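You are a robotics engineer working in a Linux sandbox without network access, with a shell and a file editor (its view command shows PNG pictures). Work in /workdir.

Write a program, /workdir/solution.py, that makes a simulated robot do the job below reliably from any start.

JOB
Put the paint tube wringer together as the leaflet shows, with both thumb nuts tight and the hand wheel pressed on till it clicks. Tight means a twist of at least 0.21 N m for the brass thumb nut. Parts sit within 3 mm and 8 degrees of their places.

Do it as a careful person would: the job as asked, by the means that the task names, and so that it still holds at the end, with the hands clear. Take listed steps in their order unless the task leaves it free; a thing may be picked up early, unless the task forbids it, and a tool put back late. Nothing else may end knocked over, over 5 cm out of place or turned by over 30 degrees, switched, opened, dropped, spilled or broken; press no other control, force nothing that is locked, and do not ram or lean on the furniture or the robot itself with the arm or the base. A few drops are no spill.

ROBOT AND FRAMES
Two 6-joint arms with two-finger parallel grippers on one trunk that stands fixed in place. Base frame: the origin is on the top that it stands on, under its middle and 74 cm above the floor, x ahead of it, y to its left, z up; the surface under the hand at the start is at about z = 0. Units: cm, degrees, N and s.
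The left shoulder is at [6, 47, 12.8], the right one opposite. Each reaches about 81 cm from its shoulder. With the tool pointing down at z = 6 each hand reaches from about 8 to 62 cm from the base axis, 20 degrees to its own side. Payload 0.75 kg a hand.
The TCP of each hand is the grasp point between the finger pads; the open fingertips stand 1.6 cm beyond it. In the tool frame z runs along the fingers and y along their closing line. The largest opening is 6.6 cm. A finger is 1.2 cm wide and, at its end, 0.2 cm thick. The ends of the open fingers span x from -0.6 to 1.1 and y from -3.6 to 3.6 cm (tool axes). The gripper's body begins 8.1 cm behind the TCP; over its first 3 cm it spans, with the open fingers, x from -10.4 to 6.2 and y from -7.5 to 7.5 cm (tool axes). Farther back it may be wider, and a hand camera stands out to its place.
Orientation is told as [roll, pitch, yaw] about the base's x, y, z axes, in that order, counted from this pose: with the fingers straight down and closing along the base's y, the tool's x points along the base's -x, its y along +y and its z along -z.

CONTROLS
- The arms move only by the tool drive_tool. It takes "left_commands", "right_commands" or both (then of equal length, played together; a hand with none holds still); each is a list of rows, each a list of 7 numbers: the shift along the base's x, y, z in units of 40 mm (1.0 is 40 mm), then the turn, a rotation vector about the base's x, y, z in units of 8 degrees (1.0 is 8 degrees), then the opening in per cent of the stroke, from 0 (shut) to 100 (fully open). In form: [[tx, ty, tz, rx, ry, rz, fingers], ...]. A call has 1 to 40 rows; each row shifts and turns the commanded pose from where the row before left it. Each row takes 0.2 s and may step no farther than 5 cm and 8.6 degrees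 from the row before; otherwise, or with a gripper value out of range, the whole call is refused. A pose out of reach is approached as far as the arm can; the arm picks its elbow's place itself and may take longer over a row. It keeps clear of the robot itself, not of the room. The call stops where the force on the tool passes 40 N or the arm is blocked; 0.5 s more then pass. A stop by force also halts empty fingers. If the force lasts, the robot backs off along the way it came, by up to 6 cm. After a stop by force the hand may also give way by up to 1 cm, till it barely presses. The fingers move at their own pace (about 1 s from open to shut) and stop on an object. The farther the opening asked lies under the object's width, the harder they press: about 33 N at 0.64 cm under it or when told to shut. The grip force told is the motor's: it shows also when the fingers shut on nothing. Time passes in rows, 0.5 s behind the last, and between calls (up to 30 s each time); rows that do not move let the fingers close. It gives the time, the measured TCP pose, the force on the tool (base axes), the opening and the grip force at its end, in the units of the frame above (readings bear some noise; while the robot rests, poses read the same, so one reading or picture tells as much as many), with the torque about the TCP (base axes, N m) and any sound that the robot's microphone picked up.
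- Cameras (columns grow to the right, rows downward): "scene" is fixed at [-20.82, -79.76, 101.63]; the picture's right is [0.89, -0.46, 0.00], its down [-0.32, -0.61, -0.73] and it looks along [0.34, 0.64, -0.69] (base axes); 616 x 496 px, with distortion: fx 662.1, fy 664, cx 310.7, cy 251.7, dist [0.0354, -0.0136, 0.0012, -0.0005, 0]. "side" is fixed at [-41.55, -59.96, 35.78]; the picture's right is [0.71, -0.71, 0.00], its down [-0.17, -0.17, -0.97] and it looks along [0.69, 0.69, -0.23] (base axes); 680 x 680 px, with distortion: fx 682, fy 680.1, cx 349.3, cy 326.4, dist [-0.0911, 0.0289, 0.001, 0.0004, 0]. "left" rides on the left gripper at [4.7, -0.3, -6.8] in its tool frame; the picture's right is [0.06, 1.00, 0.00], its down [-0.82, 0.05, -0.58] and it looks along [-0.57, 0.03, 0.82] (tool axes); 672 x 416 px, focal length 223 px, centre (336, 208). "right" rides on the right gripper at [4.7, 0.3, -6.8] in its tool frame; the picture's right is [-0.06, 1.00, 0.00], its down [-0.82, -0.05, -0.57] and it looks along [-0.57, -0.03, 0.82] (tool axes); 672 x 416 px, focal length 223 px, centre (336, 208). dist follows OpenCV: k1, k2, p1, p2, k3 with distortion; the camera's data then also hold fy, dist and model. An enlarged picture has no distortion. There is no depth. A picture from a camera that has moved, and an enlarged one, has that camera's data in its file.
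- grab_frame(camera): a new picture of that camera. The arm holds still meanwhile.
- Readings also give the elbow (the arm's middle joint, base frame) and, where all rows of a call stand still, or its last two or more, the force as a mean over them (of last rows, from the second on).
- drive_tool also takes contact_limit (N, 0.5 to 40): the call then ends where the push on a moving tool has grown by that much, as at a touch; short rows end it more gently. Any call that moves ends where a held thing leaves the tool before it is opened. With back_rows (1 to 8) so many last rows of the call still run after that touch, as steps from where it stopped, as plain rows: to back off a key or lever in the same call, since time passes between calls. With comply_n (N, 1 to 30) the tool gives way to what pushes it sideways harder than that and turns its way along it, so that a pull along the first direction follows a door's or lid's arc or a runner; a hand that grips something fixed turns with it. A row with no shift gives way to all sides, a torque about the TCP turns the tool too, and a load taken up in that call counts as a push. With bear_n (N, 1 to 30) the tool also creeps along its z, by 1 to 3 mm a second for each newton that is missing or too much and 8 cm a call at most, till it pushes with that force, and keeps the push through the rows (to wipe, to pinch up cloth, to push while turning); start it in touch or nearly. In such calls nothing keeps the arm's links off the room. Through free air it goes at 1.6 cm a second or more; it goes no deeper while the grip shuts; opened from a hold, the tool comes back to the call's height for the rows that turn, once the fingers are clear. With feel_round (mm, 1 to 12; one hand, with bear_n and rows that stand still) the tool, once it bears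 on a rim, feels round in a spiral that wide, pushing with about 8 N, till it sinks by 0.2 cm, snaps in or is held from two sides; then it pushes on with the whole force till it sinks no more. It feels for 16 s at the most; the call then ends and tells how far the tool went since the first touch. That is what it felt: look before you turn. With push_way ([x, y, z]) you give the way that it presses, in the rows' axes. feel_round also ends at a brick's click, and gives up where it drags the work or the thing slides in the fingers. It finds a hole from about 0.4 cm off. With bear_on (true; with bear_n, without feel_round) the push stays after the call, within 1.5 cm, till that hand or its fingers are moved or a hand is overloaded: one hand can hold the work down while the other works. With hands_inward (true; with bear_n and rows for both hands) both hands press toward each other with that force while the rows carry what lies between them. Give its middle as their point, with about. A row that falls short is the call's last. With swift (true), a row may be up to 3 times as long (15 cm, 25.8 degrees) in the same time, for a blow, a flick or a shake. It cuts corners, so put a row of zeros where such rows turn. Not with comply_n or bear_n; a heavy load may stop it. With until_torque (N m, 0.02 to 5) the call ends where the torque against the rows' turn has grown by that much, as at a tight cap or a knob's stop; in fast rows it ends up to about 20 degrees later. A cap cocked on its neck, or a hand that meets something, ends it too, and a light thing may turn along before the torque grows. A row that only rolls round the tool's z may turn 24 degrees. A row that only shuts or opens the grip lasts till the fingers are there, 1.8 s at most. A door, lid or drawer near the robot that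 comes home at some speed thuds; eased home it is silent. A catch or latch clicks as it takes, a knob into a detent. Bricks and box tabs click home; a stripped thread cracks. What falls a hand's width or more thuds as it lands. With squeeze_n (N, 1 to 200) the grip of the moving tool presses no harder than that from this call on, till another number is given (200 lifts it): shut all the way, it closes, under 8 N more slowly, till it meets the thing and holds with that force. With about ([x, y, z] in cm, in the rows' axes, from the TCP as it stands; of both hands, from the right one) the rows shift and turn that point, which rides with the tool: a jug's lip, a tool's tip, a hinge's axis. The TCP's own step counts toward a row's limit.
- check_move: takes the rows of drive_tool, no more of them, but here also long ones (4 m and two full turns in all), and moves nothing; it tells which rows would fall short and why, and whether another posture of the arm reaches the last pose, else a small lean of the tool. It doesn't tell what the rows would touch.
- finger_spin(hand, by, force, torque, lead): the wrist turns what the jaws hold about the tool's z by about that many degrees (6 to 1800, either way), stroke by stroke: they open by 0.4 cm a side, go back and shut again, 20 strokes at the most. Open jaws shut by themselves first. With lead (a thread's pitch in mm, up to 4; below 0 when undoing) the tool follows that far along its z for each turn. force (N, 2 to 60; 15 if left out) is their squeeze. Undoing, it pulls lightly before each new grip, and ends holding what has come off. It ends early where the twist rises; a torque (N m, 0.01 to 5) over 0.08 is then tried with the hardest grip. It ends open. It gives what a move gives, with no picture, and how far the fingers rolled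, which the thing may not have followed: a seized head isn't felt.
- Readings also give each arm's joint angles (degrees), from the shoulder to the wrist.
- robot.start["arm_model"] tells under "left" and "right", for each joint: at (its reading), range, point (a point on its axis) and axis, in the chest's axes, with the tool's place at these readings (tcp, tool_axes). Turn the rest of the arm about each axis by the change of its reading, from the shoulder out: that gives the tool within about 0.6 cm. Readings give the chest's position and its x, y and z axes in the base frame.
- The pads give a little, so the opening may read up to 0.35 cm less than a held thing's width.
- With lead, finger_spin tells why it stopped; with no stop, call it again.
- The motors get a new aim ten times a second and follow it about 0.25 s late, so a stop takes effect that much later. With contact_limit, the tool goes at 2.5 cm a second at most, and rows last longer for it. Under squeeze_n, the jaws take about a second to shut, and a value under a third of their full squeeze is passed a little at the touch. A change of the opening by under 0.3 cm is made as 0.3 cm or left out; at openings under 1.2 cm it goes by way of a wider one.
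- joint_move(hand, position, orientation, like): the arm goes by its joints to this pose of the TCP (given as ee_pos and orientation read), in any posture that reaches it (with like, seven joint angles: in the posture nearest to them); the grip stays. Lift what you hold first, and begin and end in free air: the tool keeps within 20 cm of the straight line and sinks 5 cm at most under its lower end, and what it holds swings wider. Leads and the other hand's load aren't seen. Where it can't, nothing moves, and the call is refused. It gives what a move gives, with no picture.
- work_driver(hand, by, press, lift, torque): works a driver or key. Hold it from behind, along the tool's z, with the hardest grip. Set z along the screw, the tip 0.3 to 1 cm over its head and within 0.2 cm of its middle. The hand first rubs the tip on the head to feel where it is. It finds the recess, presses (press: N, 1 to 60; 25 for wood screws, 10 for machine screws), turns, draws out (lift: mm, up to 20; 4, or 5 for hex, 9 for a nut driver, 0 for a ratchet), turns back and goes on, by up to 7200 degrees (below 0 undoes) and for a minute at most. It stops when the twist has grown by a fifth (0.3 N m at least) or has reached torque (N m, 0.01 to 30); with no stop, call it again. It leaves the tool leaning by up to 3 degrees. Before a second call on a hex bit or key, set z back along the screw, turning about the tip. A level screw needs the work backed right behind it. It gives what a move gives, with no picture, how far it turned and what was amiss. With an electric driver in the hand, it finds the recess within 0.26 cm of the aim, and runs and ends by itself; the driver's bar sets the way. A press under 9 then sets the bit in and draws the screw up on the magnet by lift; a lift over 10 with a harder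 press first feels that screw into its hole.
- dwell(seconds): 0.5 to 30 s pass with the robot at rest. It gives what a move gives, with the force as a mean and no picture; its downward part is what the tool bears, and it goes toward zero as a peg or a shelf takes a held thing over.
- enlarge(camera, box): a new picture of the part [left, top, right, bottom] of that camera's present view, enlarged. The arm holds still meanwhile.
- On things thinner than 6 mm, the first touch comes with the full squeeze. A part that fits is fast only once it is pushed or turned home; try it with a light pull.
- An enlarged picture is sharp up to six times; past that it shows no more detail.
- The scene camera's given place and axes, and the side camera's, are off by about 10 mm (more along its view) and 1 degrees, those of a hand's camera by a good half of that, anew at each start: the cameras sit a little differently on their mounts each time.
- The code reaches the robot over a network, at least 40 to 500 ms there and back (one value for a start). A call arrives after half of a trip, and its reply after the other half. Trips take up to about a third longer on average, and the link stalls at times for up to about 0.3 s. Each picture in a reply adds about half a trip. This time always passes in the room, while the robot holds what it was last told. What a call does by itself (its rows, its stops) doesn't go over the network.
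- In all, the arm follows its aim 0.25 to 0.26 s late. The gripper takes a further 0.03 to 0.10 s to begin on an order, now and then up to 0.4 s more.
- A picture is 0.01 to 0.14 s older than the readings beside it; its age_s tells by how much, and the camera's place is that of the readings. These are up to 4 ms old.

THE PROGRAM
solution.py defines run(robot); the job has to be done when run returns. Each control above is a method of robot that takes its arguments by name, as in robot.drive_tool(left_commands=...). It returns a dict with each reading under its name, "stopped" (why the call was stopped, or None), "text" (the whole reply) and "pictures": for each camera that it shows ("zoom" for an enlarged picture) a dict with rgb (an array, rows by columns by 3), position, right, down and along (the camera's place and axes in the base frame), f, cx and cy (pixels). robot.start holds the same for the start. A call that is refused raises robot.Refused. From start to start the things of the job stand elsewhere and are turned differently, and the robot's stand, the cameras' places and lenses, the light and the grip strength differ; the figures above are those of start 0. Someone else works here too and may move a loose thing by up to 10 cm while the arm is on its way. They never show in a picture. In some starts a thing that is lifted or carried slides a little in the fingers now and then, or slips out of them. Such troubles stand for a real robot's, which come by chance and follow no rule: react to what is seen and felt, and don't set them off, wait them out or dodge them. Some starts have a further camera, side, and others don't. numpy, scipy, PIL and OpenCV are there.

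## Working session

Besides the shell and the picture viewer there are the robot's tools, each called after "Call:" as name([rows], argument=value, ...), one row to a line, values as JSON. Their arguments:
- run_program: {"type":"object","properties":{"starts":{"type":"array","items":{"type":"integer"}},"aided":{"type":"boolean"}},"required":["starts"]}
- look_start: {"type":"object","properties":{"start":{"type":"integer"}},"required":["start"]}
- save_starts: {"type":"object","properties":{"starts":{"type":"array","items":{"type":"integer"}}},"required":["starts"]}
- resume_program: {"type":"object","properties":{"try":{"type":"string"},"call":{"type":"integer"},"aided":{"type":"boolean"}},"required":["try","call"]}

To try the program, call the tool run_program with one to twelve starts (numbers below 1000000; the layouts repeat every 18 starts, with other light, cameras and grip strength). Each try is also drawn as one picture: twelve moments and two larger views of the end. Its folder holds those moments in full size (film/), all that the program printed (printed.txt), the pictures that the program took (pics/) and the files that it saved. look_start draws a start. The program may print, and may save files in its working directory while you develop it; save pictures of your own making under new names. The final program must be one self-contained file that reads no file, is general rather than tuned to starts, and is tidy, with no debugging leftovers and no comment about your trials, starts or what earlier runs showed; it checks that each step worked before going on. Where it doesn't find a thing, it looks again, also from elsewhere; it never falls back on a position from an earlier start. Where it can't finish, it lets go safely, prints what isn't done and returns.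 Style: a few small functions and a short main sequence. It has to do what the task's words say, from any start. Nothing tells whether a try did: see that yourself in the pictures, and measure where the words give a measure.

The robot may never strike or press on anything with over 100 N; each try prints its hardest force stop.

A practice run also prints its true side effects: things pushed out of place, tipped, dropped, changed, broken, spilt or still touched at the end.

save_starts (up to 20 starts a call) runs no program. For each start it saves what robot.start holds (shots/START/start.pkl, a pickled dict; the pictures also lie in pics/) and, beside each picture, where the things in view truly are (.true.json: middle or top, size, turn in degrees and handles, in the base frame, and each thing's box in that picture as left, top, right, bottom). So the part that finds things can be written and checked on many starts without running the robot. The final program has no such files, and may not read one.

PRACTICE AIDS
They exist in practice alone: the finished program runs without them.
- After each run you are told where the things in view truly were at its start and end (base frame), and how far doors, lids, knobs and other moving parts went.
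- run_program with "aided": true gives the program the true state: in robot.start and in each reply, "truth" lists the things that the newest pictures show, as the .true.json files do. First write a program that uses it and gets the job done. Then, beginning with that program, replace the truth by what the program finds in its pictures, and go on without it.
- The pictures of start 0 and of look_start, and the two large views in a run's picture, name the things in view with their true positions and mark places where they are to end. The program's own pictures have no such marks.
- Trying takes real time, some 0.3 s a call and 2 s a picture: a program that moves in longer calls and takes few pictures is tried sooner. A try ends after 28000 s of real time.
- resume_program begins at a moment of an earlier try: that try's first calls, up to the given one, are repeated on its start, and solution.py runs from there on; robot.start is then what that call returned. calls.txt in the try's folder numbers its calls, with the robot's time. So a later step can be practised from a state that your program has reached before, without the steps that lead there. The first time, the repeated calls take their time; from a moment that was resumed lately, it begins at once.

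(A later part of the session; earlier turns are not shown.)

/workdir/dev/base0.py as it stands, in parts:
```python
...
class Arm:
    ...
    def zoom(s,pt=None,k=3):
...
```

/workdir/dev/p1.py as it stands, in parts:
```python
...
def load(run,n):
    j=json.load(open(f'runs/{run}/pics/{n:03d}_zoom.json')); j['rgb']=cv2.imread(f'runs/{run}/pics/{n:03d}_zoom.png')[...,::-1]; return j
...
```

```bash
cd /workdir && cat src/d_kin.py src/e_cal.py
```

```text
# ---------------------------------------------------------------- the arms

UPPER_ARM, FOREARM, WRIST, REACH = 30.594, 30.0, 20.0, 59.6
FLANGE = np.array([[0, 0, 1.0], [0, 1, 0], [-1, 0, 0]])
LOWEST, HIGHEST = np.radians([[-170, -160, -5, -120, 12, -168], [170, -12, 160, 120, 121, 168]])
LAG = np.radians([0.19, 1.12, 0.55, 0.21, 0.31, 0.2])  # how far friction holds each joint back from its aim
STIFFNESS, IDLE_TORQUE = np.degrees([1.7, 1.7, 1.7, 0.55, 0.55, 0.17]), np.array([0, -0.7, -0.25, 0, 0, 0])  # N m a radian, N m
FOCAL, PICTURE, CRUISE = 223, np.array([672, 416]), 19.0


class Mishap(Exception):
    """A step didn't work; the part has to be looked for and taken again."""


def about(axis, angle):
    R, c, s = np.eye(3), np.cos(angle), np.sin(angle)
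    i, j = (axis + 1) % 3, (axis + 2) % 3
    R[i, i], R[i, j], R[j, i], R[j, j] = c, -s, s, c
    return R


def downward(yaw=0.0, pitch=0.0, roll=0.0):
    return turn(Z, yaw) @ turn(Y, pitch) @ turn(X, roll) @ np.diag([-1.0, 1, -1])


def backed(T, distance):
    return T @ pose(-distance * Z)


def forward(shoulder, q):
    A = about(2, q[0]) @ about(1, q[1])
    B = A @ about(1, q[2])
    C = B @ about(0, q[3]) @ about(1, q[4]) @ about(0, q[5])
    return pose(shoulder + UPPER_ARM * A[:, 0] + FOREARM * B[:, 0] + WRIST * C[:, 0], C @ FLANGE)


def joints(shoulder, T):
    w = backed(T, WRIST)[:3, 3] - shoulder
    d = np.linalg.norm(w)
    lift = np.arcsin(w[2] / d) + np.arccos(np.clip((UPPER_ARM ** 2 + d * d - FOREARM ** 2) / (2 * UPPER_ARM * d), -1, 1))
    bend = np.arccos(np.clip((d * d - UPPER_ARM ** 2 - FOREARM ** 2) / (2 * UPPER_ARM * FOREARM), -1, 1))
    swing = np.arctan2(w[1], w[0])
    M = (about(2, swing) @ about(1, bend - lift)).T @ T[:3, :3] @ FLANGE.T
    return np.array([swing, -lift, bend, np.arctan2(M[1, 0], -M[2, 0]), np.arccos(np.clip(M[0, 0], -1, 1)), np.arctan2(M[0, 1], M[0, 2])])


class Hand:
    """One arm with its gripper and camera. q is the joints as read, q + offsets as they truly are, q + slack as last ordered."""

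    def __init__(self, robot, name, side):
        self.robot, self.name, self.side, self.shoulder = robot, name, side, np.array([6, 47 * side, 12.8])
        self.offsets, self.slack, self.opening = np.zeros(6), np.zeros(6), WIDEST
        self.part = self.held = self.grip = None  # what it holds, that part's pose in the tool's axes, and the grip as planned
        self.read(robot.start)
        self.order = self.tool[:3, :3]  # the tool's turn as last ordered
        camera = robot.start['pictures'][name]
        axes = Rotation.from_matrix(np.c_[camera['right'], camera['down'], camera['along']]).as_matrix()
        self.mount = inv(self.tool) @ pose(camera['position'], axes)

    def read(self, reply):
        roll, pitch, yaw = reply[self.name + '_orientation']
        self.q = joints(self.shoulder, pose(reply[self.name + '_ee_pos'], downward(yaw, pitch, roll)))
        self.width, self.reply = reply[self.name + '_width'], reply

    def at(self, q):
        return forward(self.shoulder, q + self.offsets)

    @property
    def tool(self):
        return self.at(self.q)

    def solve(self, T):
        """The joint readings for pose T, or for the nearest pose at that height if T is too far."""
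        w = backed(T, WRIST)[:3, 3] - self.shoulder
        short = min(0, np.sqrt(max(REACH ** 2 - w[2] ** 2, 1)) / np.hypot(*w[:2]) - 1)
        return joints(self.shoulder, pose(short * w * [1, 1, 0]) @ T) - self.offsets

    def reaches(self, T):
        q = self.solve(T)
        return np.linalg.norm(backed(T, WRIST)[:3, 3] - self.shoulder) < REACH - 0.8 and (q > LOWEST + 0.1).all() and (q < HIGHEST - 0.1).all()

    def play(self, rows, **options):
        for row in rows:
            self.order = Rotation.from_rotvec(8 * row[3:], degrees=True).as_matrix() @ self.order
        for i in range(0, len(rows), 40):
            commands = [[*map(float, row), min(100.0, 100 * self.opening / WIDEST)] for row in rows[i:i + 40]]
            self.read(self.robot.drive_tool(**{self.name + '_commands': commands}, **options))
            if self.reply['stopped']:
                break

    def sense(self):
        """Tells from the motors' torques how far the joints' aims lie beyond them."""
        force, torque = np.array(self.reply[self.name + '_contact_force']), np.array(self.reply[self.name + '_ft_torque'])
        here, *moved = [backed(forward(self.shoulder, self.q + 1e-5 * e), WRIST) for e in np.eye(7, 6, -1)]
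        work = np.array([force @ (T - here)[:3, 3] / 100 + torque @ rotvec(T[:3, :3] @ here[:3, :3].T) for T in moved])
        self.slack = (-work / 1e-5 - IDLE_TORQUE) / STIFFNESS

    def anchor(self):
        """Orders the present pose anew, so that the ordered turn is known exactly."""
        place = dict(position=self.reply[self.name + '_ee_pos'], orientation=self.reply[self.name + '_orientation'])
        self.read(self.robot.joint_move(hand=self.name, **place))
        self.order = downward(*place['orientation'][::-1])

    def roll(self, to, step=23.5, **options):
        """Rolls the wrist alone to this angle. Gives the torque against it."""
        angle = to - np.degrees(self.q[5])
        n = int(abs(angle) / step) + 1
        self.play([np.r_[0, 0, 0, self.order[:, 2] * angle / n / 8]] * n, **options)
        return -np.sign(angle) * self.tool[:3, 2] @ self.reply[self.name + '_ft_torque']

    def drive(self, aims, **options):
        """Orders the joints through these aims, a row or more for each."""
        rows, last = [], self.q + self.slack
        for aim in aims:
            A, B = forward(self.shoulder, last), forward(self.shoulder, aim)
            step = np.r_[(B[:3, 3] - A[:3, 3]) / 4, np.degrees(rotvec(B[:3, :3] @ A[:3, :3].T)) / 8].round(7)
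            n = int(max(np.linalg.norm(step[:3]) / 1.2, np.linalg.norm(step[3:]) / 1.05)) + 1
            rows, last = rows + [step / n] * n, aim
        self.play(rows, **options)
        self.slack = 0 * LAG if self.reply['stopped'] else last - self.q
        if self.part and self.width < self.grip.width / 2:
            raise Mishap('it left the fingers')

    def move(self, *poses, pace=3.5, free=True):
        """Goes straight from pose to pose, each joint's aim ahead by its lag. free says that nothing will be touched."""
        aims, last, slack = [], self.q, self.slack.clip(-LAG, LAG)
        for T in poses:
            start, goal = last, self.solve(T)
            a, b = self.at(start)[:3, 3], self.at(goal)[:3, 3]
            n = int(max(np.linalg.norm(b - a) / pace, abs(goal - start)[3:].max() / np.radians(7))) + 1
            for t in np.r_[1:n, n - 0.5, n - 0.15, n] / n:
                q = self.solve(pose(a + t * (b - a), self.at(start + t * (goal - start))[:3, :3]))
                slack, last = (slack + 4 * (q - last)).clip(-LAG, LAG), q
                aims.append(q + slack)
        self.drive(aims)
        if self.reply['stopped']:
            raise Mishap('the arm was stopped: ' + str(self.reply['stopped']))
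        if free:
            self.slack = np.where(abs(slack) < LAG, self.slack.clip(-LAG, LAG), slack)

    def travel(self, T):
        """Goes to T; unless it is close by, up and over everything."""
        def above(P):
            return pose(Z * max(0, CRUISE - P[2, 3])) @ P
        step = twist(inv(self.tool) @ T)
        near = np.linalg.norm(step[:3]) < 3 and np.linalg.norm(step[3:]) < 0.3
        self.move(*([] if near else [above(self.tool), above(T)]), T)

    def bear(self, way, distance, force, **options):
        """Creeps straight along way, about so far, or till it presses with that force."""
        start = self.q
        self.play([np.zeros(6)] * int(np.clip(distance / 0.25, 2, 40)), bear_n=force, push_way=[*map(float, way)], **options)
        self.slack = 0 * LAG if self.reply['stopped'] else (self.slack + 4 * (self.q - start)).clip(-LAG, LAG)

    def set_fingers(self, opening, squeeze=200):
        self.opening = opening
        self.play([np.zeros(6)], squeeze_n=squeeze)

    def let_go(self, opening):
        self.part = None
        self.set_fingers(opening)
        self.sense()

    def rates(self, points):
        """How points in the tool's axes move with each joint."""
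        return np.array([apply(self.at(self.q + 1e-5 * e), points) - apply(self.tool, points) for e in np.eye(6)]) / 1e-5

    def nudge(self, points, goals, way, play):
        """Lines points in the tool's axes up with their goals, seen along way. Friction holds the arm while its light joints are tapped."""
        def miss():
            return ((goals - apply(self.tool, points)) @ flat).ravel()
        flat, light = np.eye(3) - np.outer(way, way), np.array([1, 0, 0, 0, 1, 1])
        boost, before, rest = np.zeros(6), np.zeros(6), self.q
        for n in range(10):
            if np.linalg.norm(miss().reshape(-1, 3), axis=1).max() < play + 0.008 * n:
                break
            J, start = (self.rates(points) @ flat).reshape(6, -1).T * light, np.where(light, self.q, rest)
            step = np.linalg.solve(J.T @ J + 0.3 * np.eye(6), J.T @ miss())
            step *= abs(step) * np.linalg.norm(J, axis=0) / len(points) ** 0.5 > 0.45 * play
            boost *= step * before > 0
            tap = start + step + np.sign(step) * LAG * (0.9 + boost)
            self.drive([tap, tap, start + step / 2])
            boost, before = np.where((self.q - start) * np.sign(step) < 0.3 * abs(step), boost + 0.3, boost / 2), step
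            self.slack += 0.5 * light * (self.q - start - step)  # a joint that strays shows where its aim truly lies

    def look(self, point, radius, cover=()):
        """A picture round a point, wide enough for a ball of that radius."""
        camera = self.tool @ self.mount
        c = apply(inv(camera), point)
        half = PICTURE / 2 * np.clip(FOCAL * radius * np.linalg.norm(c) / c[2] ** 2 / (PICTURE[1] / 2), 1 / 6, 1)
        middle = np.clip(PICTURE / 2 + FOCAL * c[:2] / max(c[2], 1), half, PICTURE - half)
        reply = self.robot.enlarge(camera=self.name, box=[round(v) for v in (*(middle - half), *(middle + half))])
        return View(reply['pictures']['zoom'], camera, [(fingers_shape(round(self.width, 1)), self.tool), *cover])


# ---------------------------------------------------------------- the bench

@functools.cache
def hand_points(opening):
    """Points over the hand's skin in the tool's axes, and how much room each should have."""
    def skin(x, y, z, step):
        return box(*[np.linspace(a, b, int((b - a) / step) + 2) for a, b in (x, y, z)])
    depth = np.array([0, 0.4, 0.9, 1.6, 2.4, 3.4, 4.6, 6, 7.5])
    sections = [box(np.array([-1, 0, 1]) * min(0.6 + 0.32 * d, 2.6), s * (opening / 2 + np.array([0.08 * d, 0.2 + 0.44 * d])), (FINGERTIP - d,))
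                for d in depth for s in (1, -1)]
    body = np.vstack([skin((-2.6, 2.6), (-7.5, 7.5), (-10.3, -7.6), 1.5), skin((3, 6.2), (-1, 1), (-8.6, -6.7), 1.5),
                      skin((-11, -4), (-2.6, 2.6), (-13.7, -9.6), 2), skin((-3.5, 3.5), (-3.5, 3.5), (-23, -11), 4)])
    return np.vstack(sections + [body]), np.r_[np.repeat(0.25 + 0.12 * depth, 12), np.full(len(body), 2.0)]


class Bench:
    """The robot's hands and what is known of the things before them."""

    def __init__(self, robot):
        self.hands = {'left': Hand(robot, 'left', 1), 'right': Hand(robot, 'right', -1)}
        self.parts, self.frame, self.leaflet = leaflet_steps(), None, None

    def known(self, but=None):
        return [(p, self.frame @ p.place if p.fitted else p.pose) for p in self.parts if p is not but and (p.fitted or p.pose is not None)]

    def cover(self, but=None):
        return [(p.kind.shape, T) for p, T in self.known(but)] + [(FRAME, self.frame), (LEAFLET, self.leaflet)]

    def floor(self, point):
        """The height of the flat top under a point."""
        x, y, _ = apply(inv(self.frame), point)
        return BASE_TOP if abs(x) < 6.4 and abs(y) < 7.5 else BOARD_TOP if abs(x - 4) < 12 and abs(y) < 31 else 0.0

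    def lying(self, kind, point, R):
        return pose([point[0], point[1], self.floor(point) + kind.height(R)], R)

    def obstacles(self, but=None):
        """Boxes, as the poses of their middles and half their sizes. The table and the board come first."""
        F = self.frame
        boxes = [(pose(-5 * Z), (200, 200, 5)), (F @ pose([4, 0, 0]), (12, 31, BOARD_TOP)),
                 (F, (6.5, 7.5, BASE_TOP)), (F @ pose([DOWEL_X, 0, 0]), (0.4, 2, 3.4)), (F @ pose([10, -24, 0]), (0.6, 0.6, 2.6)),
                 *[(F @ pose([SLOT_X, y, 0]), (2.2, 0.6, STUD_TOP)) for y in (-POST_Y, POST_Y)],
                 (self.leaflet @ pose([-4.6, 0, 13.2], turn(Y, 20)), (0.5, 21.5, 14.5)),
                 *[(pose(R=turn(Z, a)), (4.9, 2.9, 5.5)) for a in (0, 60, 120)], (pose([-1, 0, 0]), (4, 3.3, 40)),
                 *[(pose(hand.shoulder), (8, 8, 13)) for hand in self.hands.values()],
                 *[(T, abs(p.kind.shape.corners).max(0)) for p, T in self.known(but)]]
        return np.array([inv(T) for T, _ in boxes]), np.array([half for _, half in boxes])


def distances(points, obstacles):
    """How far each point is from the nearest of the obstacles."""
    into, half = obstacles
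    outside = abs(points @ into[:, :3, :3].transpose(0, 2, 1) + into[:, None, :3, 3]) - half[:, None]
    return (np.linalg.norm(outside.clip(0), axis=2) + outside.max(2).clip(max=0)).min(0)


# ---------------------------------------------------------------- getting to know the robot

def station(hand, y=32, x=26):
    return pose([x, y * hand.side, 31], downward(-90 * hand.side))


def find_fingers(view, shape, tool):
    """The pose at which the dark fingers really show, given the pose at which they should."""
    image, best = np.log(view.smooth(1.4).mean(2)), (-9, tool)
    shifts = np.mgrid[-72:73:2, -72:73:2].reshape(2, -1).T
    for stretch in np.arange(-0.24, 0.24, 0.011):
        T = pose(stretch * (tool[:3, 3] - view.eye)) @ tool
        index = shown(view, shape, T)
        index = index[shape.facing(apply(inv(T), view.eye))[1][index] & (shape.points[index, 2] > 0.2)]
        uv, across, _ = trace(view, shape, T, index)
        outward = view.project(apply(T, (shape.points + 0.01 * (shape.n1 + shape.n2))[index])) - uv
        across *= 3 * np.sign((outward * across).sum(1, keepdims=True))
        score = (sample(image, uv + across + shifts[:, None]) - sample(image, uv - across + shifts[:, None])).clip(-0.3, 0.3).mean(1)
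        if score.max() > best[0]:
            depth = (T[:3, 3] - view.eye) @ view.camera[:3, 2] + 1
            best = score.max(), pose(view.camera[:3, :2] @ shifts[score.argmax()] * depth / view.f) @ T
    return fit(view, shape, best[1], leeway(1, 0.4), (10, 6, 4, 3), tool)


def learn_mount(hand):
    """Sees where the camera sits, by the fingers in its picture."""
    for y in (32, 24, 38):
        hand.travel(station(hand, y))
        view = hand.look(apply(hand.tool, Z), 4.2)
        view.cover = []
        agrees, T = find_fingers(view, fingers_shape(round(hand.width, 2)), hand.tool)
        if agrees > 0.7:
            hand.mount = inv(T) @ view.camera
            return
    raise Mishap(f'the {hand.name} camera does not show the fingers clearly')


def find_frame(bench):
    hand = bench.hands['left']
    for y in (32, 18, 4, 40):
        hand.travel(station(hand, y))
        view = hand.look(apply(hand.tool, [-20, 0, 31]), 22)
        guesses = [pose([x, y - d, 0], R) for x in range(12, 45, 8) for d in range(4, 45, 8) for R in spins(Z, 36)]
        agrees, T = search(view, FRAME, guesses, leeway((5.5, 5.5, 1.5), (3, 3, 8)), keep=10)
        if agrees > 0.5:
            bench.frame = pose([*T[:2, 3], 0], onto(T[:3, 2], Z) @ T[:3, :3])
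            return
    raise Mishap('the frame is not to be seen')


def learn_joints(bench, sightings):
    """Finds the joints' offsets and the frame's pose from (hand, its joints, its tool's pose in the frame's axes)."""
    def take(v):
        bench.frame = pose([v[0], v[1], 0], about(2, v[2]))
        bench.hands['left'].offsets, bench.hands['right'].offsets = v[3:9], v[9:]
        misses = [twist(inv(hand.at(q)) @ bench.frame @ T) / np.repeat([0.1, 0.004], 3) for hand, q, T in sightings]
        return np.concatenate([*misses, v[3:] / 0.03])
    take(least_squares(take, np.r_[bench.frame[:2, 3], rotvec(bench.frame[:3, :3])[2], np.zeros(12)], loss='soft_l1', f_scale=2).x)


def calibrate(bench):
    """Looks at the frame from several sides with each hand, and so learns how the joints' readings are off."""
    for hand in bench.hands.values():
        learn_mount(hand)
    find_frame(bench)
    sightings = []
    for hand, yaws in zip(bench.hands.values(), [(-90, -10, 60, -150, -50, 25), (90, 20, 140, 55, 115)]):
        seen = len(sightings)
        for yaw in yaws:
            aside = turn(Z, yaw) @ [-3, 0, 0] if hand.side > 0 else [-4, -11, 0]
            hand.travel(pose(bench.frame[:3, 3] + aside + [0, 0, CRUISE], downward(yaw)))
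            view = hand.look(apply(bench.frame, 3 * Z), 12)
            guesses = [bench.frame @ pose(z * Z, turn(Z, a)) for a in range(-8, 9, 4) for z in (-1.5, 0, 1.5)]
            agrees, T = search(view, FRAME, guesses, leeway((4, 4, 1.5), 4))
            if agrees > 0.62:
                sightings.append((hand, hand.q, inv(T) @ hand.tool))
                learn_joints(bench, sightings)
            if len(sightings) - seen == (4 if hand.side > 0 else 3):
                break
        if len(sightings) - seen < 2:
            raise Mishap(f'the {hand.name} camera does not show the frame clearly')
        hand.travel(station(hand))


def find_leaflet(bench):
    """Finds the leaflet's easel, to keep clear of it. Unseen, it is taken to stand right behind the board."""
    hand = bench.hands['right']
    for y in (-6, -14):
        hand.travel(pose([22, y, 24], downward()))
        view = hand.look(apply(hand.tool, Z), 99)
        guesses = [bench.frame @ pose([x, d, 0], turn(Z, a)) for x in range(26, 39, 3) for d in range(-18, 13, 5) for a in range(-12, 13, 4)]
        agrees, bench.leaflet = search(view, LEAFLET, guesses, leeway((2.5, 3, 0.3), (0.5, 0.5, 3)))
        if agrees > 0.45:
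            return
    bench.leaflet = bench.frame @ pose([27, -5, 0])
```

```bash
cd /workdir && cat src/f_see.py src/g_pick.py src/h_fit.py src/m_main.py
```

```text
# ---------------------------------------------------------------- finding the parts

FLAT, LEANING = leeway((1, 1, 0.35), (1.5, 1.5, 10)), leeway((1, 1, 0.4), 14)


def widened(doubt, distance):
    return doubt + np.diag([distance ** 2, distance ** 2, 0, 0, 0, 0])


def could_lie(bench, view, part, T):
    """Whether what shows at T could be the part, and is not inside something else."""
    into, half = bench.obstacles(part)
    return distances(T[None, :3, 3], (into[2:], half[2:]))[0] > 0.3 and part.looks_right(view, T)


def spots(bench, view, part, lies):
    """Places where a wide view seems to show the part, the likeliest first."""
    kind, bare = part.kind, copy.copy(view)
    bare.cover = []
    grid = box(range(1, 56, 7), range(-42, 43, 7), (1,))
    guesses = [bench.lying(kind, p, R) for p in grid[bare.shows(grid)] for R in kind.headings(lies)]
    ranked, scale = rank(bare, kind.shape, guesses, widened(FLAT, 4))
    chosen = []
    for _, T in ranked[:300]:
        if len(chosen) < 8 and all(np.linalg.norm(T[:3, 3] - C[:3, 3]) > 2 for C in chosen) and could_lie(bench, view, part, T):
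            chosen.append(T)
    fits = sorted((fit(view, kind.shape, T, FLAT, (4 * scale, 3, 2.5)) for T in chosen), key=lambda r: -r[0])
    return [T[:3, 3] for agrees, T in fits if agrees > 0.35 and could_lie(bench, view, part, T)][:3]


def inspect(bench, hand, part, spot, reach=1.2, least=0.46):
    """Looks closely at a spot. If the part lies there, however it may be turned, its pose is noted."""
    kind = part.kind
    view = hand.look(spot, kind.shape.radius + reach, bench.cover(part))
    found = [search(view, kind.shape, [bench.lying(kind, spot, R) for R in kind.headings(lies)], widened(doubt, reach))
             for lies, doubt in ((kind.rests, FLAT), (kind.leans + kind.rests[:1], LEANING))]
    agrees, T = found[found[1][0] > found[0][0] + 0.03]
    part.pose = T if agrees > least and could_lie(bench, view, part, T) else None
    return part.pose is not None


def survey(bench, parts):
    """Looks over the table, from more and more places, till these parts are found."""
    left, right = bench.hands.values()
    first = [(left, 32, 26), (right, 14, 26), (right, 30, 30), (left, 14, 22)]
    again = [(hand, y, x) for y, x in ((22, 38), (20, 18), (6, 30), (36, 22)) for hand in (right, left)]
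    for n, (hand, y, x) in enumerate(first + again):
        missing = sorted((part for part in parts if part.pose is None), key=lambda part: -part.kind.shape.radius)
        if not missing:
            return
        visit(bench, hand, station(hand, y, x))
        view = hand.look(apply(hand.tool, [-6, 0, 31]), 18)
        for part in missing:
            view.cover[1:] = bench.cover(part)
            lies = part.kind.rests[:1] + part.kind.leans[:1] if n < len(first) else part.kind.rests + part.kind.leans
            any(inspect(bench, hand, part, spot, least=0.58 - 0.008 * n) for spot in spots(bench, view, part, lies))


def see_held(bench, hand):
    """Sees how the part sits in the fingers, and gives how far that is from where it was thought to be."""
    kind, tool, before = hand.part.kind, hand.tool, hand.held
    view = hand.look(apply(tool, before[:3, 3]), kind.shape.radius + 0.6, bench.cover())
    doubt = leeway((0.5, 0.15, 0.5), (2, 8, 2 if kind.axis is None else 6), tool[:3, :3])
    for sizes in ([0], [0, -1, 1], [0, -1, 1, -2, 2, -3, 3]):
        guesses = [tool @ pose(before[:3, 3] + [0, 0, 0.3 * z], turn(Y, 10 * a) @ before[:3, :3]) for z in sizes for a in sizes]
        agrees, T = search(view, kind.shape, guesses, doubt * (1 + max(sizes)))
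        if agrees > 0.58:
            break
    if agrees < 0.4:
        raise Mishap('it does not show in the fingers')
    hand.held = inv(tool) @ T
    return np.linalg.norm(apply(hand.held, kind.keys) - apply(before, kind.keys), axis=1).max()


def see_frame(bench, hand):
    """Sees where the frame stands from this hand."""
    shape = BRIDGED_FRAME if any(p.fitted and p.kind is PLATE for p in bench.parts) else FRAME
    cover = [(p.kind.shape, T) for p, T in bench.known() if not (p.fitted and p.kind is PLATE)]
    cover += [(hand.part.kind.shape, hand.tool @ hand.held)] if hand.part else []
    view = hand.look(apply(bench.frame, [SLOT_X, 0, 6]), 9, cover)
    agrees, T = search(view, shape, [bench.frame], leeway((0.8, 0.8, 0.3), 1))
    if agrees < 0.5:
        guesses = [bench.frame @ pose([x, y, 0], turn(Z, a)) for x in (-6, 0, 6) for y in (-6, 0, 6) for a in range(-30, 31, 5)]
        agrees, T = search(view, shape, guesses, leeway((4, 4, 0.3), (1, 1, 4)))
    if agrees < 0.45:
        raise Mishap('the frame does not show where it stood')
    bench.frame = T
# ---------------------------------------------------------------- picking up and setting down

GAP, STANDOFF = 0.5, 6.5  # room beside each finger, and how far back the hand looks before it takes something


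def visit(bench, hand, T):
    """Takes a hand to T, once the other is out of the way."""
    for other in bench.hands.values():
        if other is not hand and other.tool[1, 3] * other.side < 26:
            other.travel(station(other))
    hand.travel(T)


def strain(hand, T, opening, obstacles, fingers=True):
    """How awkward it is for the hand to stand at T; infinite where it can't."""
    tilt = between(T[:3, 2], -Z)
    if tilt > 52 or not hand.reaches(T):
        return np.inf
    points, wanted = hand_points(opening)
    room = (distances(apply(T, points), obstacles) / wanted)[(wanted > 1.5) | fingers].min()
    q = hand.solve(T)
    return np.inf if room < 0.3 else tilt / 30 + (q[5] / 2.5) ** 2 + (q[2] < 0.6) + 4 * max(0, 1 - room)


def fitting_strain(bench, hand, part, grip):
    if hand.name != part.hand or not grip.final:
        return np.inf
    T = bench.frame @ part.place @ grip.pose
    return strain(hand, T, grip.width + GAP, bench.obstacles(part), fingers=False) if hand.reaches(backed(T, -2)) else np.inf


def ways_to_take(bench, part, T):
    """Each way to take the part lying at T, the best first: (cost, whether it can be fitted so, hand, grip, the part's pose for it)."""
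    obstacles, ways = bench.obstacles(part), []
    for hand, grip in itertools.product(bench.hands.values(), part.kind.grips):
        later = None
        for P in [T @ pose(R=S) for S in part.kind.twins]:
            now = strain(hand, P @ grip.pose, min(grip.width + 2 * GAP, WIDEST), obstacles)
            if now < np.inf:
                later = later or fitting_strain(bench, hand, part, grip)
                ways.append((now + grip.cost + min(later, 20), later < np.inf, hand, grip, P))
    return sorted(ways, key=lambda way: way[0])


def free_spots(bench, part):
    """Flat places with room round them, the best for passing from hand to hand first."""
    into, half = bench.obstacles(part)
    grid, ring = box(range(8, 45, 2), range(-30, 25, 2), (0,)), lathe([(0, part.kind.shape.radius + 1)], sides=12)
    grid = np.array([p + Z * bench.floor(p) for p in grid if len({bench.floor(p + r) for r in ring}) == 1])
    room = distances(grid + Z, (into[2:], half[2:])) - part.kind.shape.radius
    far = np.max([np.linalg.norm(grid - hand.shoulder, axis=1) for hand in bench.hands.values()], axis=0)
    order = np.argsort(far.clip(55) - 1.5 * room.clip(max=5))
    return grid[order[room[order] > 1.5]]


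def way_to_set_down(bench, hand, part, grip, rest):
    """A tool pose at which a part in this grip can be left lying as rest, and be taken from there to good purpose."""
    kind, obstacles = part.kind, bench.obstacles(part)
    down = rest @ grip.pose[:3, 2]
    spare = np.clip(between(down, -Z) - 36, 0, 24) * (kind.shape.radius < 3)  # a small part may be left leaning, to settle
    if between(down, -Z) - spare > 52:
        return None
    leaning = turn(unit(np.cross(down, -Z) + 1e-12), spare) @ rest
    for spot in free_spots(bench, part)[:40:3]:
        options = [(strain(hand, bench.lying(kind, spot, H @ leaning) @ grip.pose, min(grip.width + 2 * GAP, WIDEST), obstacles), H) for H in spins(Z, 12)]
        for cost, H in sorted(options, key=lambda option: option[0])[:8]:
            if cost < np.inf:
                ways = ways_to_take(bench, part, bench.lying(kind, spot, H @ rest))
                if ways and ways[0][0] < (6 if rest is kind.rests[0] else 99):
                    return bench.lying(kind, spot, H @ leaning)
    return None


def plan(bench, part):
    """The hand and grip to take the part with, the part's pose for that grip, and where to set it down (None if it can be fitted)."""
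    ways = ways_to_take(bench, part, part.pose)
    if ways and ways[0][1]:
        return *ways[0][2:], None
    for rest in part.kind.rests:
        tried = set()
        for _, _, hand, grip, P in ways:
            if (hand, id(grip)) not in tried and len(tried) < 6 and between(rest @ grip.pose[:3, 2], -Z) < 76:
                tried.add((hand, id(grip)))
                T = way_to_set_down(bench, hand, part, grip, rest)
                if T is not None:
                    return hand, grip, P, T
    raise Mishap('no hand can take it as it lies')


def approach(bench, part):
    """Brings a hand over the part, looking again till it lies where the plan has it."""
    for _ in range(4):
        hand, grip, P, later = plan(bench, part)
        hand.opening = min(grip.width + 2 * GAP, WIDEST)
        visit(bench, hand, backed(P @ grip.pose, STANDOFF))
        spot = part.pose[:3, 3]
        if not (inspect(bench, hand, part, spot) or inspect(bench, hand, part, spot, 4)):
            raise Mishap('it is not where it was')
        seen = pose(part.pose[:3, 3], part.kind.align(P[:3, :3], part.pose[:3, :3]))
        change = twist(inv(P) @ seen)
        if np.linalg.norm(change[:3]) < 1.5 and np.linalg.norm(change[3:]) < 0.15:
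            return hand, grip, seen, later
    raise Mishap('it keeps lying elsewhere')


def take(bench, part):
    """Picks the part up. Gives the hand, and the part's pose for setting it down if it can't be fitted from this grip."""
    hand, grip, P, later = approach(bench, part)
    kind, T = part.kind, P @ grip.pose
    above = FINGERTIP - apply(inv(grip.pose), kind.shape.corners)[:, 2].min() + 0.5
    hand.move(backed(T, above), pace=2)
    view = hand.look(P[:3, 3], kind.shape.radius + 1, bench.cover(part))
    agrees, seen = search(view, kind.shape, [part.pose], leeway((0.4, 0.4, 0.15), 1.5))
    if agrees < 0.4:
        raise Mishap('it has moved')
    T = pose(seen[:3, 3] - P[:3, 3]) @ T
    if np.linalg.norm((inv(T) @ hand.tool)[:2, 3]) > 0.2:
        hand.nudge([Z], apply(T, [Z]), T[:3, 2], 0.12)
    hand.move(T, pace=1.2)
    hand.set_fingers(0)
    hand.held, part.pose = inv(hand.tool) @ pose(seen[:3, 3], P[:3, :3]), None
    hand.held[1, 3] = inv(grip.pose)[1, 3]
    if not -0.5 < hand.width - grip.width < 0.4:
        part.pose = seen
        raise Mishap('the fingers did not close on it')
    hand.part, hand.grip = part, grip
    hand.move(pose(4 * Z) @ hand.tool, pace=2)
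    see_held(bench, hand)
    return hand, later


def set_down(bench, hand, P):
    """Leaves the held part at pose P."""
    part = hand.part
    R = P[:3, :3] @ hand.grip.pose[:3, :3]
    hand.travel(pose(3 * Z) @ P @ hand.grip.pose)
    see_held(bench, hand)
    T = bench.lying(part.kind, P[:3, 3], R @ hand.held[:3, :3]) @ inv(hand.held)
    hand.move(pose(0.05 * Z) @ T, pace=1.2)
    part.pose = hand.tool @ hand.held
    hand.let_go(min(hand.width + 2 * GAP, WIDEST))
    hand.move(backed(hand.tool, STANDOFF), pace=2)
    inspect(bench, hand, part, part.pose[:3, 3])


def fetch(bench, part):
    """Gets the part into the hand that fits it, in a grip that suits its place."""
    for _ in range(5):
        survey(bench, [part])
        if part.pose is None:
            raise Mishap('it is not to be seen')
        hand, later = take(bench, part)
        if later is None:
            return hand
        set_down(bench, hand, later)
    raise Mishap('it could not be brought into a fitting grip')


# ---------------------------------------------------------------- fitting the parts

def way_in(bench, part):
    return bench.frame[:3, 1] if part.kind is WHEEL else -bench.frame[:3, 2]


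def goal(bench, hand, short=0.0):
    """The tool's pose with the held part this far short of its place."""
    home = bench.frame @ hand.part.place
    R = hand.part.kind.align(home[:3, :3] @ hand.grip.pose[:3, :3] @ hand.held[:3, :3], home[:3, :3])
    return pose(home[:3, 3] - short * way_in(bench, hand.part), R) @ inv(hand.held)


def shortfall(bench, hand):
    """How far the held part still has to go."""
    return (bench.frame @ hand.part.place - hand.tool @ hand.held)[:3, 3] @ way_in(bench, hand.part)


def line_up(bench, hand):
    """Brings the held part just short of where it meets the frame, and in line with its place."""
    kind = hand.part.kind
    for short in (2.5, 0.6):
        hand.move(goal(bench, hand, kind.entry + short), pace=1.2)
        see_held(bench, hand)
        see_frame(bench, hand)
    hand.nudge(apply(hand.held, kind.keys), apply(goal(bench, hand) @ hand.held, kind.keys), way_in(bench, hand.part), kind.play)


def slide_in(bench, hand):
    """Lets the held part creep into its place; where it stands on a rim, it feels for the way in."""
    way = way_in(bench, hand.part)
    for attempt in range(4):
        line_up(bench, hand)
        hand.bear(way, shortfall(bench, hand) + 2.5, 5)
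        if shortfall(bench, hand) > 0.35:
            hand.bear(way, 0, 9, feel_round=4)
        if shortfall(bench, hand) < 0.35:
            return
        hand.bear(-way, hand.part.kind.entry + 4 - shortfall(bench, hand), 5)
    raise Mishap('it will not go in')


def screw_on(bench, hand):
    raise Halt


def press_on(bench, hand):
    raise Halt


def withdraw(hand):
    hand.let_go(min(hand.grip.width + GAP, WIDEST))
    hand.move(backed(hand.tool, 6), pace=1.2)


def check(bench, hand, part):
    """Looks whether the part sits in its place."""
    see_frame(bench, hand)
    home = bench.frame @ part.place
    view = hand.look(home[:3, 3], part.kind.shape.radius + 1.5, bench.cover(part))
    agrees, T = search(view, part.kind.shape, [home], leeway(0.3, 3))
    part.fitted = True


def fit_part(bench, hand):
    part = hand.part
    visit(bench, hand, goal(bench, hand, part.kind.entry + 4))
    {NUT: screw_on, WHEEL: press_on}.get(part.kind, slide_in)(bench, hand)
    withdraw(hand)
    check(bench, hand, part)


# ---------------------------------------------------------------- the job

def prepare(bench):
    calibrate(bench)
    find_leaflet(bench)
    survey(bench, bench.parts)


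def assemble(bench, part):
    fit_part(bench, fetch(bench, part))


def run(robot):
    bench = Bench(robot)
    prepare(bench)
    for part in bench.parts:
        assemble(bench, part)
```

```bash
cd /workdir && cat src/z_dev.py dev/mk.py dev/e1.py dev/lg.sh; ls dev; ls
```

```text
# ================================================================ development wrapper
import json, os, pickle, sys, time, traceback
np.set_printoptions(precision=2, suppress=True, linewidth=250)
CFG = json.load(open('/workdir/dev/cfg.json'))
DEV = dict(calls=0, clock=0.0, depth=0, pic=0, truth=[], bench=None, t0=time.time())
os.makedirs('ov', exist_ok=True)
LOGF = open('log.txt', 'w', buffering=1)


def log(*a):
    print(f"{DEV['calls']:4d} {DEV['clock']:6.1f} " + ' ' * DEV['depth'] + ' '.join(str(x) for x in a), file=LOGF)


class Spy:
    def __init__(self, robot):
        self._r, self.start, self.Refused = robot, robot.start, robot.Refused

    def __getattr__(self, name):
        def call(**k):
            r = getattr(self._r, name)(**k)
            DEV['calls'] += 1
            DEV['clock'] = r.get('clock', DEV['clock'])
            if r.get('truth'):
                DEV['truth'] = r['truth']
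            if name != 'enlarge':
                h = k.get('hand') or ('left' if 'left_commands' in k else 'right')
                rows = k.get(h + '_commands', [])
                opts = {a: b for a, b in k.items() if not a.endswith('_commands')}
                said = [l for l in r['text'].split('\n') if not l.startswith(('left', 'right', 'chest', 'clock', 'truth'))]
                log('.', name[:6], h[0], len(rows), opts or '', np.array(r[h + '_ee_pos']), 'w', r[h + '_width'], 'F', np.array(r[h + '_contact_force']), 'tq', r[h + '_ft_torque'], r['stopped'] or '', ' | '.join(said)[:400])
            return r
        return call


def _draw(view, shape, T, text):
    im = np.ascontiguousarray(view.rgb[..., ::-1]).copy()
    for u in view.project(apply(T, shape.points[shown(view, shape, T, most=500)])):
        cv2.circle(im, (int(round(u[0] * 8)), int(round(u[1] * 8))), 6, (255, 0, 255), -1, cv2.LINE_AA, 3)
    cv2.putText(im, text, (4, 22), 0, 0.7, (0, 255, 255), 2)
    DEV['pic'] += 1
    cv2.imwrite(f"ov/{DEV['calls']:04d}_{DEV['pic']:03d}.jpg", im, [1, 88])


def _name(shape):
    for n, k in list(globals().items()):
        if k is shape or isinstance(k, Kind) and k.shape is shape:
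            return n.split('_')[-1] if 'BLOCK' in n else n.split('_')[0]
    return '?'


def _near(T, name):
    key = dict(BLOCK='block', BRASS='brass roller', STEEL='steel roller').get(name, name.lower())
    tr = DEV['truth']
    tr = tr.get('things', []) if isinstance(tr, dict) else tr
    c = [t for t in tr if key in t['name'] and 'centre' in t]
    if not c:
        return ''
    t = min(c, key=lambda t: np.linalg.norm(np.array(t['centre']) - T[:3, 3]))
    return f"true {t['centre']} yaw {t.get('yaw')} tilt {t.get('tilt')}"


_search = search
def search(view, shape, guesses, doubt, keep=6):
    a, T = _search(view, shape, guesses, doubt, keep)
    n = _name(shape)
    log('see', n, f'{a:.2f}', T[:3, 3], 'rot', np.degrees(rotvec(T[:3, :3])).round(1), _near(T, n), f"#{DEV['pic'] + 1}")
    _draw(view, shape, T, f"{DEV['calls']} {n} {a:.2f}")
    return a, T


def _show(x):
    if isinstance(x, Hand): return x.name
    if isinstance(x, Part): return x.name
    if isinstance(x, Bench): return ''
    if isinstance(x, Grip): return f'grip(w{x.width} z{x.pose[:3, 2]} p{x.pose[:3, 3]} {x.final})'
    if isinstance(x, np.ndarray) and x.shape == (4, 4): return f'{x[:3, 3]}'
    if isinstance(x, (tuple, list)): return '(' + ','.join(_show(y) for y in x[:11]) + ')'
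    if isinstance(x, float): return f'{x:.2f}'
    return str(x)


def _wrap(name):
    f = globals()[name]
    def g(*a, **k):
        log('>', name, *[_show(x) for x in a])
        DEV['depth'] += 1
        t = time.process_time()
        try:
            r = f(*a, **k)
        except Mishap as e:
            DEV['depth'] -= 1
            log('!', name, e)
            raise
        DEV['depth'] -= 1
        if r is not None or time.process_time() - t > 2:
            log('<', name, _show(r), f'cpu {time.process_time() - t:.1f}')
        return r
    globals()[name] = g


for _n in CFG['trace'].split():
    if _n in globals():
        _wrap(_n)

_nudge = Hand.nudge
def _nudged(self, points, goals, way, play):
    flat = np.eye(3) - np.outer(way, way)
    before, n = (goals - apply(self.tool, points)) @ flat, DEV['calls']
    _nudge(self, points, goals, way, play)
    log('nudge', before.ravel(), '->', ((goals - apply(self.tool, points)) @ flat).ravel(), DEV['calls'] - n, 'calls')
Hand.nudge = _nudged

DRIVES = []
_drive = Hand.drive
def _driven(self, aims, **options):
    q0, s0 = self.q, self.slack
    try:
        _drive(self, aims, **options)
    finally:
        r = self.reply
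        DRIVES.append(dict(call=DEV['calls'], hand=self.name, q0=q0, s0=s0, aims=np.array(aims), q=self.q, s=self.slack, F=r[self.name + '_contact_force'], tq=r[self.name + '_ft_torque'], mean=r.get(self.name + '_mean force'), part=self.part and self.part.name))
Hand.drive = _driven

VIEWS = []
_inspect = inspect
def inspect(bench, hand, part, spot, *a, **k):
    if not CFG.get('views'):
        return _inspect(bench, hand, part, spot, *a, **k)
    look = Hand.look
    def spy(self, *b):
        view = look(self, *b)
        VIEWS.append(dict(hand=self.name, rgb=cv2.imencode('.png', view.rgb)[1], f=view.f, centre=view.centre, camera=view.camera, tool=self.tool, width=self.width, spot=spot, part=bench.parts.index(part), frame=bench.frame, leaflet=bench.leaflet, call=DEV['calls'], known=[(bench.parts.index(p), T) for p, T in bench.known(part)]))
        return view
    Hand.look = spy
    try:
        ok = _inspect(bench, hand, part, spot, *a, **k)
        tr = [t['centre'] for t in DEV['truth'] if t['name'].endswith(part.name) and 'centre' in t]
        VIEWS[-1]['true'] = good = any(np.linalg.norm((np.array(c) - spot)[:2]) < 2 for c in tr)
        if not good:
            part.pose = None
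        return ok and good
    finally:
        Hand.look = look

_bear = Hand.bear
def _borne(self, way, distance, force, **k):
    def off():
        if self.part is None:
            return self.tool[:3, 3]
        b = DEV['bench']
        P = self.tool @ self.held
        return (P - b.frame @ self.part.place)[:3, 3], np.degrees(rotvec(P[:3, :3] @ self.part.kind.align(P[:3, :3], (b.frame @ self.part.place)[:3, :3]).T)).round(1)
    a = off()
    _bear(self, way, distance, force, **k)
    log('bear', force, k or '', *a, '->', *off(), 'F', self.reply.get(self.name + '_mean force'), (self.reply['stopped'] or '')[30:90], self.reply.get('sound', ''))
Hand.bear = _borne

_KINDS = [BRASS_ROLLER, STEEL_ROLLER, SPACER_BLOCK, PRESSURE_BLOCK, PLATE, NUT, BED, WHEEL]
def checkpoint(bench, tag):
    hands = {n: {k: (bench.parts.index(v) if isinstance(v, Part) else tuple(v) if isinstance(v, Grip) else v) for k, v in vars(h).items() if k not in ('robot', 'reply')} for n, h in bench.hands.items()}
    state = dict(hands=hands, parts=[{k: v for k, v in vars(p).items() if k not in ('kind', 'place', 'tint', 'hand')} for p in bench.parts], bench={k: v for k, v in vars(bench).items() if k not in ('hands', 'parts', 'robot')})
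    pickle.dump(state, open(f"ck_{DEV['calls']}.pkl", 'wb'))
    log('CHECKPOINT', tag)


def restore(robot, path):
    state = pickle.load(open(path, 'rb'))
    DEV['calls'] = int(path.split('_')[-1][:-4])
    bench = Bench.__new__(Bench)
    vars(bench).update(state['bench'])
    bench.parts, bench.hands = leaflet_steps(), {}
    for p, s in zip(bench.parts, state['parts']):
        vars(p).update(s)
    for n, s in state['hands'].items():
        h = bench.hands[n] = Hand.__new__(Hand)
        vars(h).update(s, robot=robot, reply=robot.start)
        h.part = None if h.part is None else bench.parts[h.part]
        h.grip = h.grip and Grip(*h.grip)
    return bench


class Halt(BaseException):
    pass


_assemble, _fit_part, _run = assemble, fit_part, run
def assemble(bench, part):
    DEV['bench'] = bench
    if part.fitted:
        return
    checkpoint(bench, 'before ' + part.name)
    if bench.parts.index(part) >= CFG.get('stop', 99):
        raise Halt
    _assemble(bench, part)


def fit_part(bench, hand):
    checkpoint(bench, 'holding ' + hand.part.name)
    _fit_part(bench, hand)


def run(robot):
    global Bench, prepare
    robot = Spy(robot)
    try:
        if CFG.get('resume'):
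            bench = DEV['bench'] = restore(robot, CFG['resume'])
            if CFG.get('script'):
                exec(open(CFG['script']).read(), dict(globals(), bench=bench, robot=robot))
                raise Halt
            for hand in bench.hands.values():
                if hand.part:
                    fit_part(bench, hand)
            Bench, prepare = (lambda robot: bench), (lambda bench: None)
        _run(robot)
    except Halt:
        pass
    except Exception:
        log(traceback.format_exc())
        print(traceback.format_exc()[-400:])
    pickle.dump((DRIVES, VIEWS), open('data.pkl', 'wb'))
    log('END real', round(time.time() - DEV['t0']))
import sys,json,glob
cfg=dict(trace='calibrate learn_mount find_frame find_leaflet survey inspect see_held see_frame plan approach take set_down fetch slide_in screw_on press_on check recover put_aside locate')
for a in sys.argv[1:]:
    k,v=a.split('=',1)
    if k=='resume': v='/workdir/runs/'+v
    if k=='script': v='/workdir/dev/'+v
    cfg[k]=int(v) if v.isdigit() else v
json.dump(cfg,open('/workdir/dev/cfg.json','w'))
src=''.join(open(f).read() for f in sorted(glob.glob('/workdir/src/[a-z]_*.py')))
compile(src,'solution','exec'); open('/workdir/solution.py','w').write(src)
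hand=bench.hands['left']; part=bench.parts[7]; kind=part.kind
def rep(tag):
    P=inv(bench.frame@part.place)@hand.tool
    log(tag,'off',P[:3,3],'tilt',np.degrees(P[:2,2]),'q5',round(np.degrees(hand.q[5]),1),'w',hand.width,[ (t['centre'],t.get('yaw'),t.get('tilt')) for t in DEV['truth'] if 'nut' in t['name'] and t['centre'][2]>5 or 'frame' in t['name']])
way=way_in(bench,part)
home=bench.frame@part.place; seat=home[:3,3]; N=home
def regrip(to,sq):
    global N
    hand.let_go(4.4); hand.move(backed(hand.tool,3),pace=2); rep('up')
    hand.anchor(); hand.roll(to); hand.sense(); rep('back')
    view=hand.look(seat,2.5,bench.cover(part)); a,N=search(view,kind.shape,[N],leeway((0.4,0.4,0.2),1)); log('nut',round(a,2),N[:3,3]-seat)
    T=pose(N[:3,3]+way*((seat-N[:3,3])@way-FINGERTIP-0.0),onto(hand.tool[:3,2],way)@hand.tool[:3,:3])@pose(-0.25*X)
    for i in range(4):
        hand.move(T,pace=1.2); e=(inv(T)@hand.tool)[:3,3]; log('   err',e)
        if (abs(e)<(0.2,0.5,0.25)).all(): break
    hand.set_fingers(0,sq); rep('shut')
for k in range(2):
  regrip(0+60*k,200)
  to=np.degrees(hand.q[5])
  for i in range(14):
    hand.play([np.r_[0,0,0,hand.order[:,2]*1.5/8]]); t=-hand.tool[:3,2]@hand.reply['left_ft_torque']; rep(f'more {1.5*i+1.5} {t:.2f} '+str(hand.reply.get('sound','')))
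    if t>0.45+0.3*k or hand.width<2: break
hand.look(apply(hand.tool,Z),3); rep('END')
#!/bin/bash
# lg.sh run from to [all]
awk -v a=${2:-0} -v b=${3:-99999} '$1>=a && $1<=b' /workdir/runs/$1/log.txt | if [ -z "$4" ]; then grep -v '^ *[0-9]* *[0-9.]* *\. drive' | grep -v '> see_\|> plan\|> approach\|< inspect\|> survey\|> line_up\|< approach\|< take\|< fetch'; else cat; fi | sed 's/  */ /g' | cut -c1-220
an1.py
an2.py
an3.py
arm0.py
base0.py
base1.py
bundle.py
c1.pkl
c1.py
c2.pkl
c2.py
c3.pkl
c3.py
c4.py
c5.py
c6.py
cfg.json
d12.py
dr.py
e1.py
f1.py
f2.py
f3.py
f4.py
f5.py
frame_fit.pkl
frame_fit2.pkl
g1.pkl
g1.py
g2.pkl
g2.py
geo.py
k1.py
kin0.py
lg.sh
lib.py
mk.py
mont.py
ov.py
p1.pkl
p1.py
p2.pkl
p2.py
s1.py
s2.py
t.py
v1.pkl
v1.py
v2.py
v3.py
v4.py
viz.py
x1.py
x2.py
x3.py
x4.py
x5.py
dev
pics
runs
shots
solution.py
src
start0
v
```

```bash
cd /workdir && ls start0/pics v runs | head -120; python3 -c "
import json
d=json.load(open('shots/0/pics/000_scene.true.json'))
for t in (d if isinstance(d,list) else d.get('things',d)): print(t)
" | cut -c1-400
```

```text
runs:
002_start0
003_start0
004_start0
004_start1
004_start4
005_start0
005_start2
006_start0
006_start1
007_start0
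007_start1
008_start0
008_start1
008_start2
008_start3
009_start2
009_start3
010_start2
010_start3
010_start5
011_start2
012_start1
012_start10
012_start14
012_start17
012_start3
012_start4
012_start6
012_start7
012_start8
012_start9
013_start0
014_start0
015_start0
015_start2
016_start0
016_start2
017_start2
018_start2
019_start2
020_start2
021_start0
021_start10
021_start14
021_start2
021_start3
021_start4
021_start6
021_start9
022_start0
022_start2
023_start2
024_start2
025_start2
026_start2
027_start2
028_start2
029_start2
030_start2
031_start2

start0/pics:
000_left.json
000_left.png
000_right.json
000_right.png
000_scene.json
000_scene.png
000_side.json
000_side.png

v:
a.png
b.png
left0.png
left1.png
right0.png
right1.png
scene0.png
scene1.png
{'name': 'brass roller', 'centre': [25.0, 28.2, 2.4], 'size': [2.5, 2.5, 12.9], 'yaw': -54.0, 'tilt': 90, 'foot_top_z': [1.2, 3.6], 'box': [254, 203, 283, 237]}
{'name': 'steel roller', 'centre': [31.5, 29.0, 2.4], 'size': [2.5, 2.5, 11.2], 'yaw': -55.0, 'tilt': 90, 'foot_top_z': [1.2, 3.6], 'box': [279, 194, 305, 225]}
{'name': 'white spacer block', 'centre': [19.7, 12.4, 0.7], 'size': [1.7, 2.1, 1.4], 'yaw': 11.0, 'tilt': 0, 'foot_top_z': [0.0, 1.4], 'box': [272, 269, 285, 282]}
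{'name': 'red pressure block', 'centre': [22.6, -14.8, 1.3], 'size': [1.7, 2.1, 1.4], 'yaw': -112.0, 'tilt': 0, 'foot_top_z': [0.6, 2.0], 'box': [348, 353, 361, 364]}
{'name': 'white spacer block', 'centre': [19.5, -9.8, 0.7], 'size': [1.7, 2.1, 1.4], 'yaw': -176.0, 'tilt': 0, 'foot_top_z': [0.0, 1.4], 'box': [321, 341, 335, 354]}
{'name': 'red pressure block', 'centre': [17.2, -24.1, 0.7], 'size': [1.7, 2.1, 1.4], 'yaw': 146.0, 'tilt': 0, 'foot_top_z': [0.0, 1.4], 'box': [350, 402, 361, 416]}
{'name': 'bridge plate', 'centre': [39.5, 29.0, 1.8], 'size': [11.4, 4.6, 0.8], 'yaw': -90.0, 'tilt': 0, 'foot_top_z': [1.4, 2.2], 'box': [303, 184, 342, 219]}
{'name': 'tube bed', 'centre': [39.4, -4.3, 3.0], 'size': [5.6, 3.4, 4.8], 'yaw': -109.0, 'tilt': 0, 'foot_top_z': [0.6, 5.4]}
{'name': 'brass thumb nut', 'centre': [10.3, 0.6, 0.7], 'size': [2.8, 2.8, 1.4], 'yaw': -158.0, 'tilt': 0, 'foot_top_z': [0.0, 1.4], 'box': [254, 322, 269, 335]}
{'name': 'brass thumb nut', 'centre': [31.5, -20.9, 1.3], 'size': [2.8, 2.8, 1.4], 'yaw': 115.0, 'tilt': 0, 'foot_top_z': [0.6, 2.0], 'box': [405, 354, 420, 370]}
{'name': 'hand wheel', 'centre': [47.0, -21.3, 1.7], 'size': [4.7, 4.7, 3.0], 'yaw': 150.0, 'tilt': 53, 'foot_top_z': [-1.6, 5.1], 'box': [471, 319, 494, 342]}
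{'name': 'wringer frame', 'centre': [29.0, 9.0, 6.5], 'size': [15.0, 13.0, 11.7], 'yaw': -90.0, 'tilt': 0, 'foot_top_z': [0.6, 12.3], 'box': [282, 216, 368, 302]}
{'name': 'wringer board', 'centre': [33.0, 9.0, 1.3], 'size': [62.0, 24.0, 2.6], 'yaw': -90.0, 'tilt': 0, 'foot_top_z': [0.0, 2.6], 'box': [233, 174, 474, 393]}
{'name': 'wringer leaflet', 'centre': [58.6, 6.8, 13.3], 'size': [42.0, 19.3, 26.5], 'yaw': -88.0, 'tilt': 0, 'foot_top_z': [0.0, 26.5], 'box': [357, 84, 555, 309]}
```

View /workdir/start0/pics/000_scene.png

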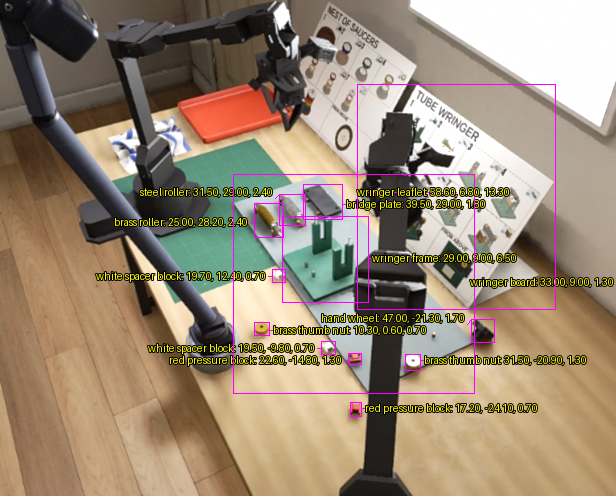

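```bash
cd /workdir && ls pics | head -30; ls runs/002_start0 runs/002_start0/pics | head -60; ls runs/003_start0/pics | head -80
```

```text
runs/002_start0:
calls.txt
film
film.png
pics
printed.txt
solution.py

runs/002_start0/pics:
000_left.json
000_left.png
000_right.json
000_right.png
000_scene.json
000_scene.png
000_side.json
000_side.png
002_side.json
002_side.png
003_zoom.json
003_zoom.png
004_zoom.json
004_zoom.png
005_zoom.json
005_zoom.png
006_zoom.json
006_zoom.png
007_zoom.json
007_zoom.png
008_zoom.json
008_zoom.png
009_zoom.json
009_zoom.png
010_zoom.json
010_zoom.png
011_zoom.json
011_zoom.png
000_left.json
000_left.png
000_right.json
000_right.png
000_scene.json
000_scene.png
000_side.json
000_side.png
006_zoom.json
006_zoom.png
010_zoom.json
010_zoom.png
015_zoom.json
015_zoom.png
019_zoom.json
019_zoom.png
024_zoom.json
024_zoom.png
029_zoom.json
029_zoom.png
034_right.json
034_right.png
035_zoom.json
035_zoom.png
037_right.json
037_right.png
038_zoom.json
038_zoom.png
042_zoom.json
042_zoom.png
045_zoom.json
045_zoom.png
047_zoom.json
047_zoom.png
049_zoom.json
049_zoom.png
```

```bash
cd /workdir && python3 -c "
import cv2,glob,numpy as np
fs=sorted(glob.glob('runs/003_start0/pics/*zoom.png'))+sorted(glob.glob('runs/002_start0/pics/*zoom.png'))
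ims=[]
for f in fs:
    im=cv2.resize(cv2.imread(f),(240,160)); cv2.putText(im,f[5:8]+'/'+f.split('/')[-1][:3],(2,14),0,0.5,(0,255,255),1); ims.append(im)
while len(ims)%5: ims.append(0*ims[0])
cv2.imwrite('v/a.png',np.vstack([np.hstack(ims[i:i+5]) for i in range(0,len(ims),5)]))
"
```

```text
(no output)
```

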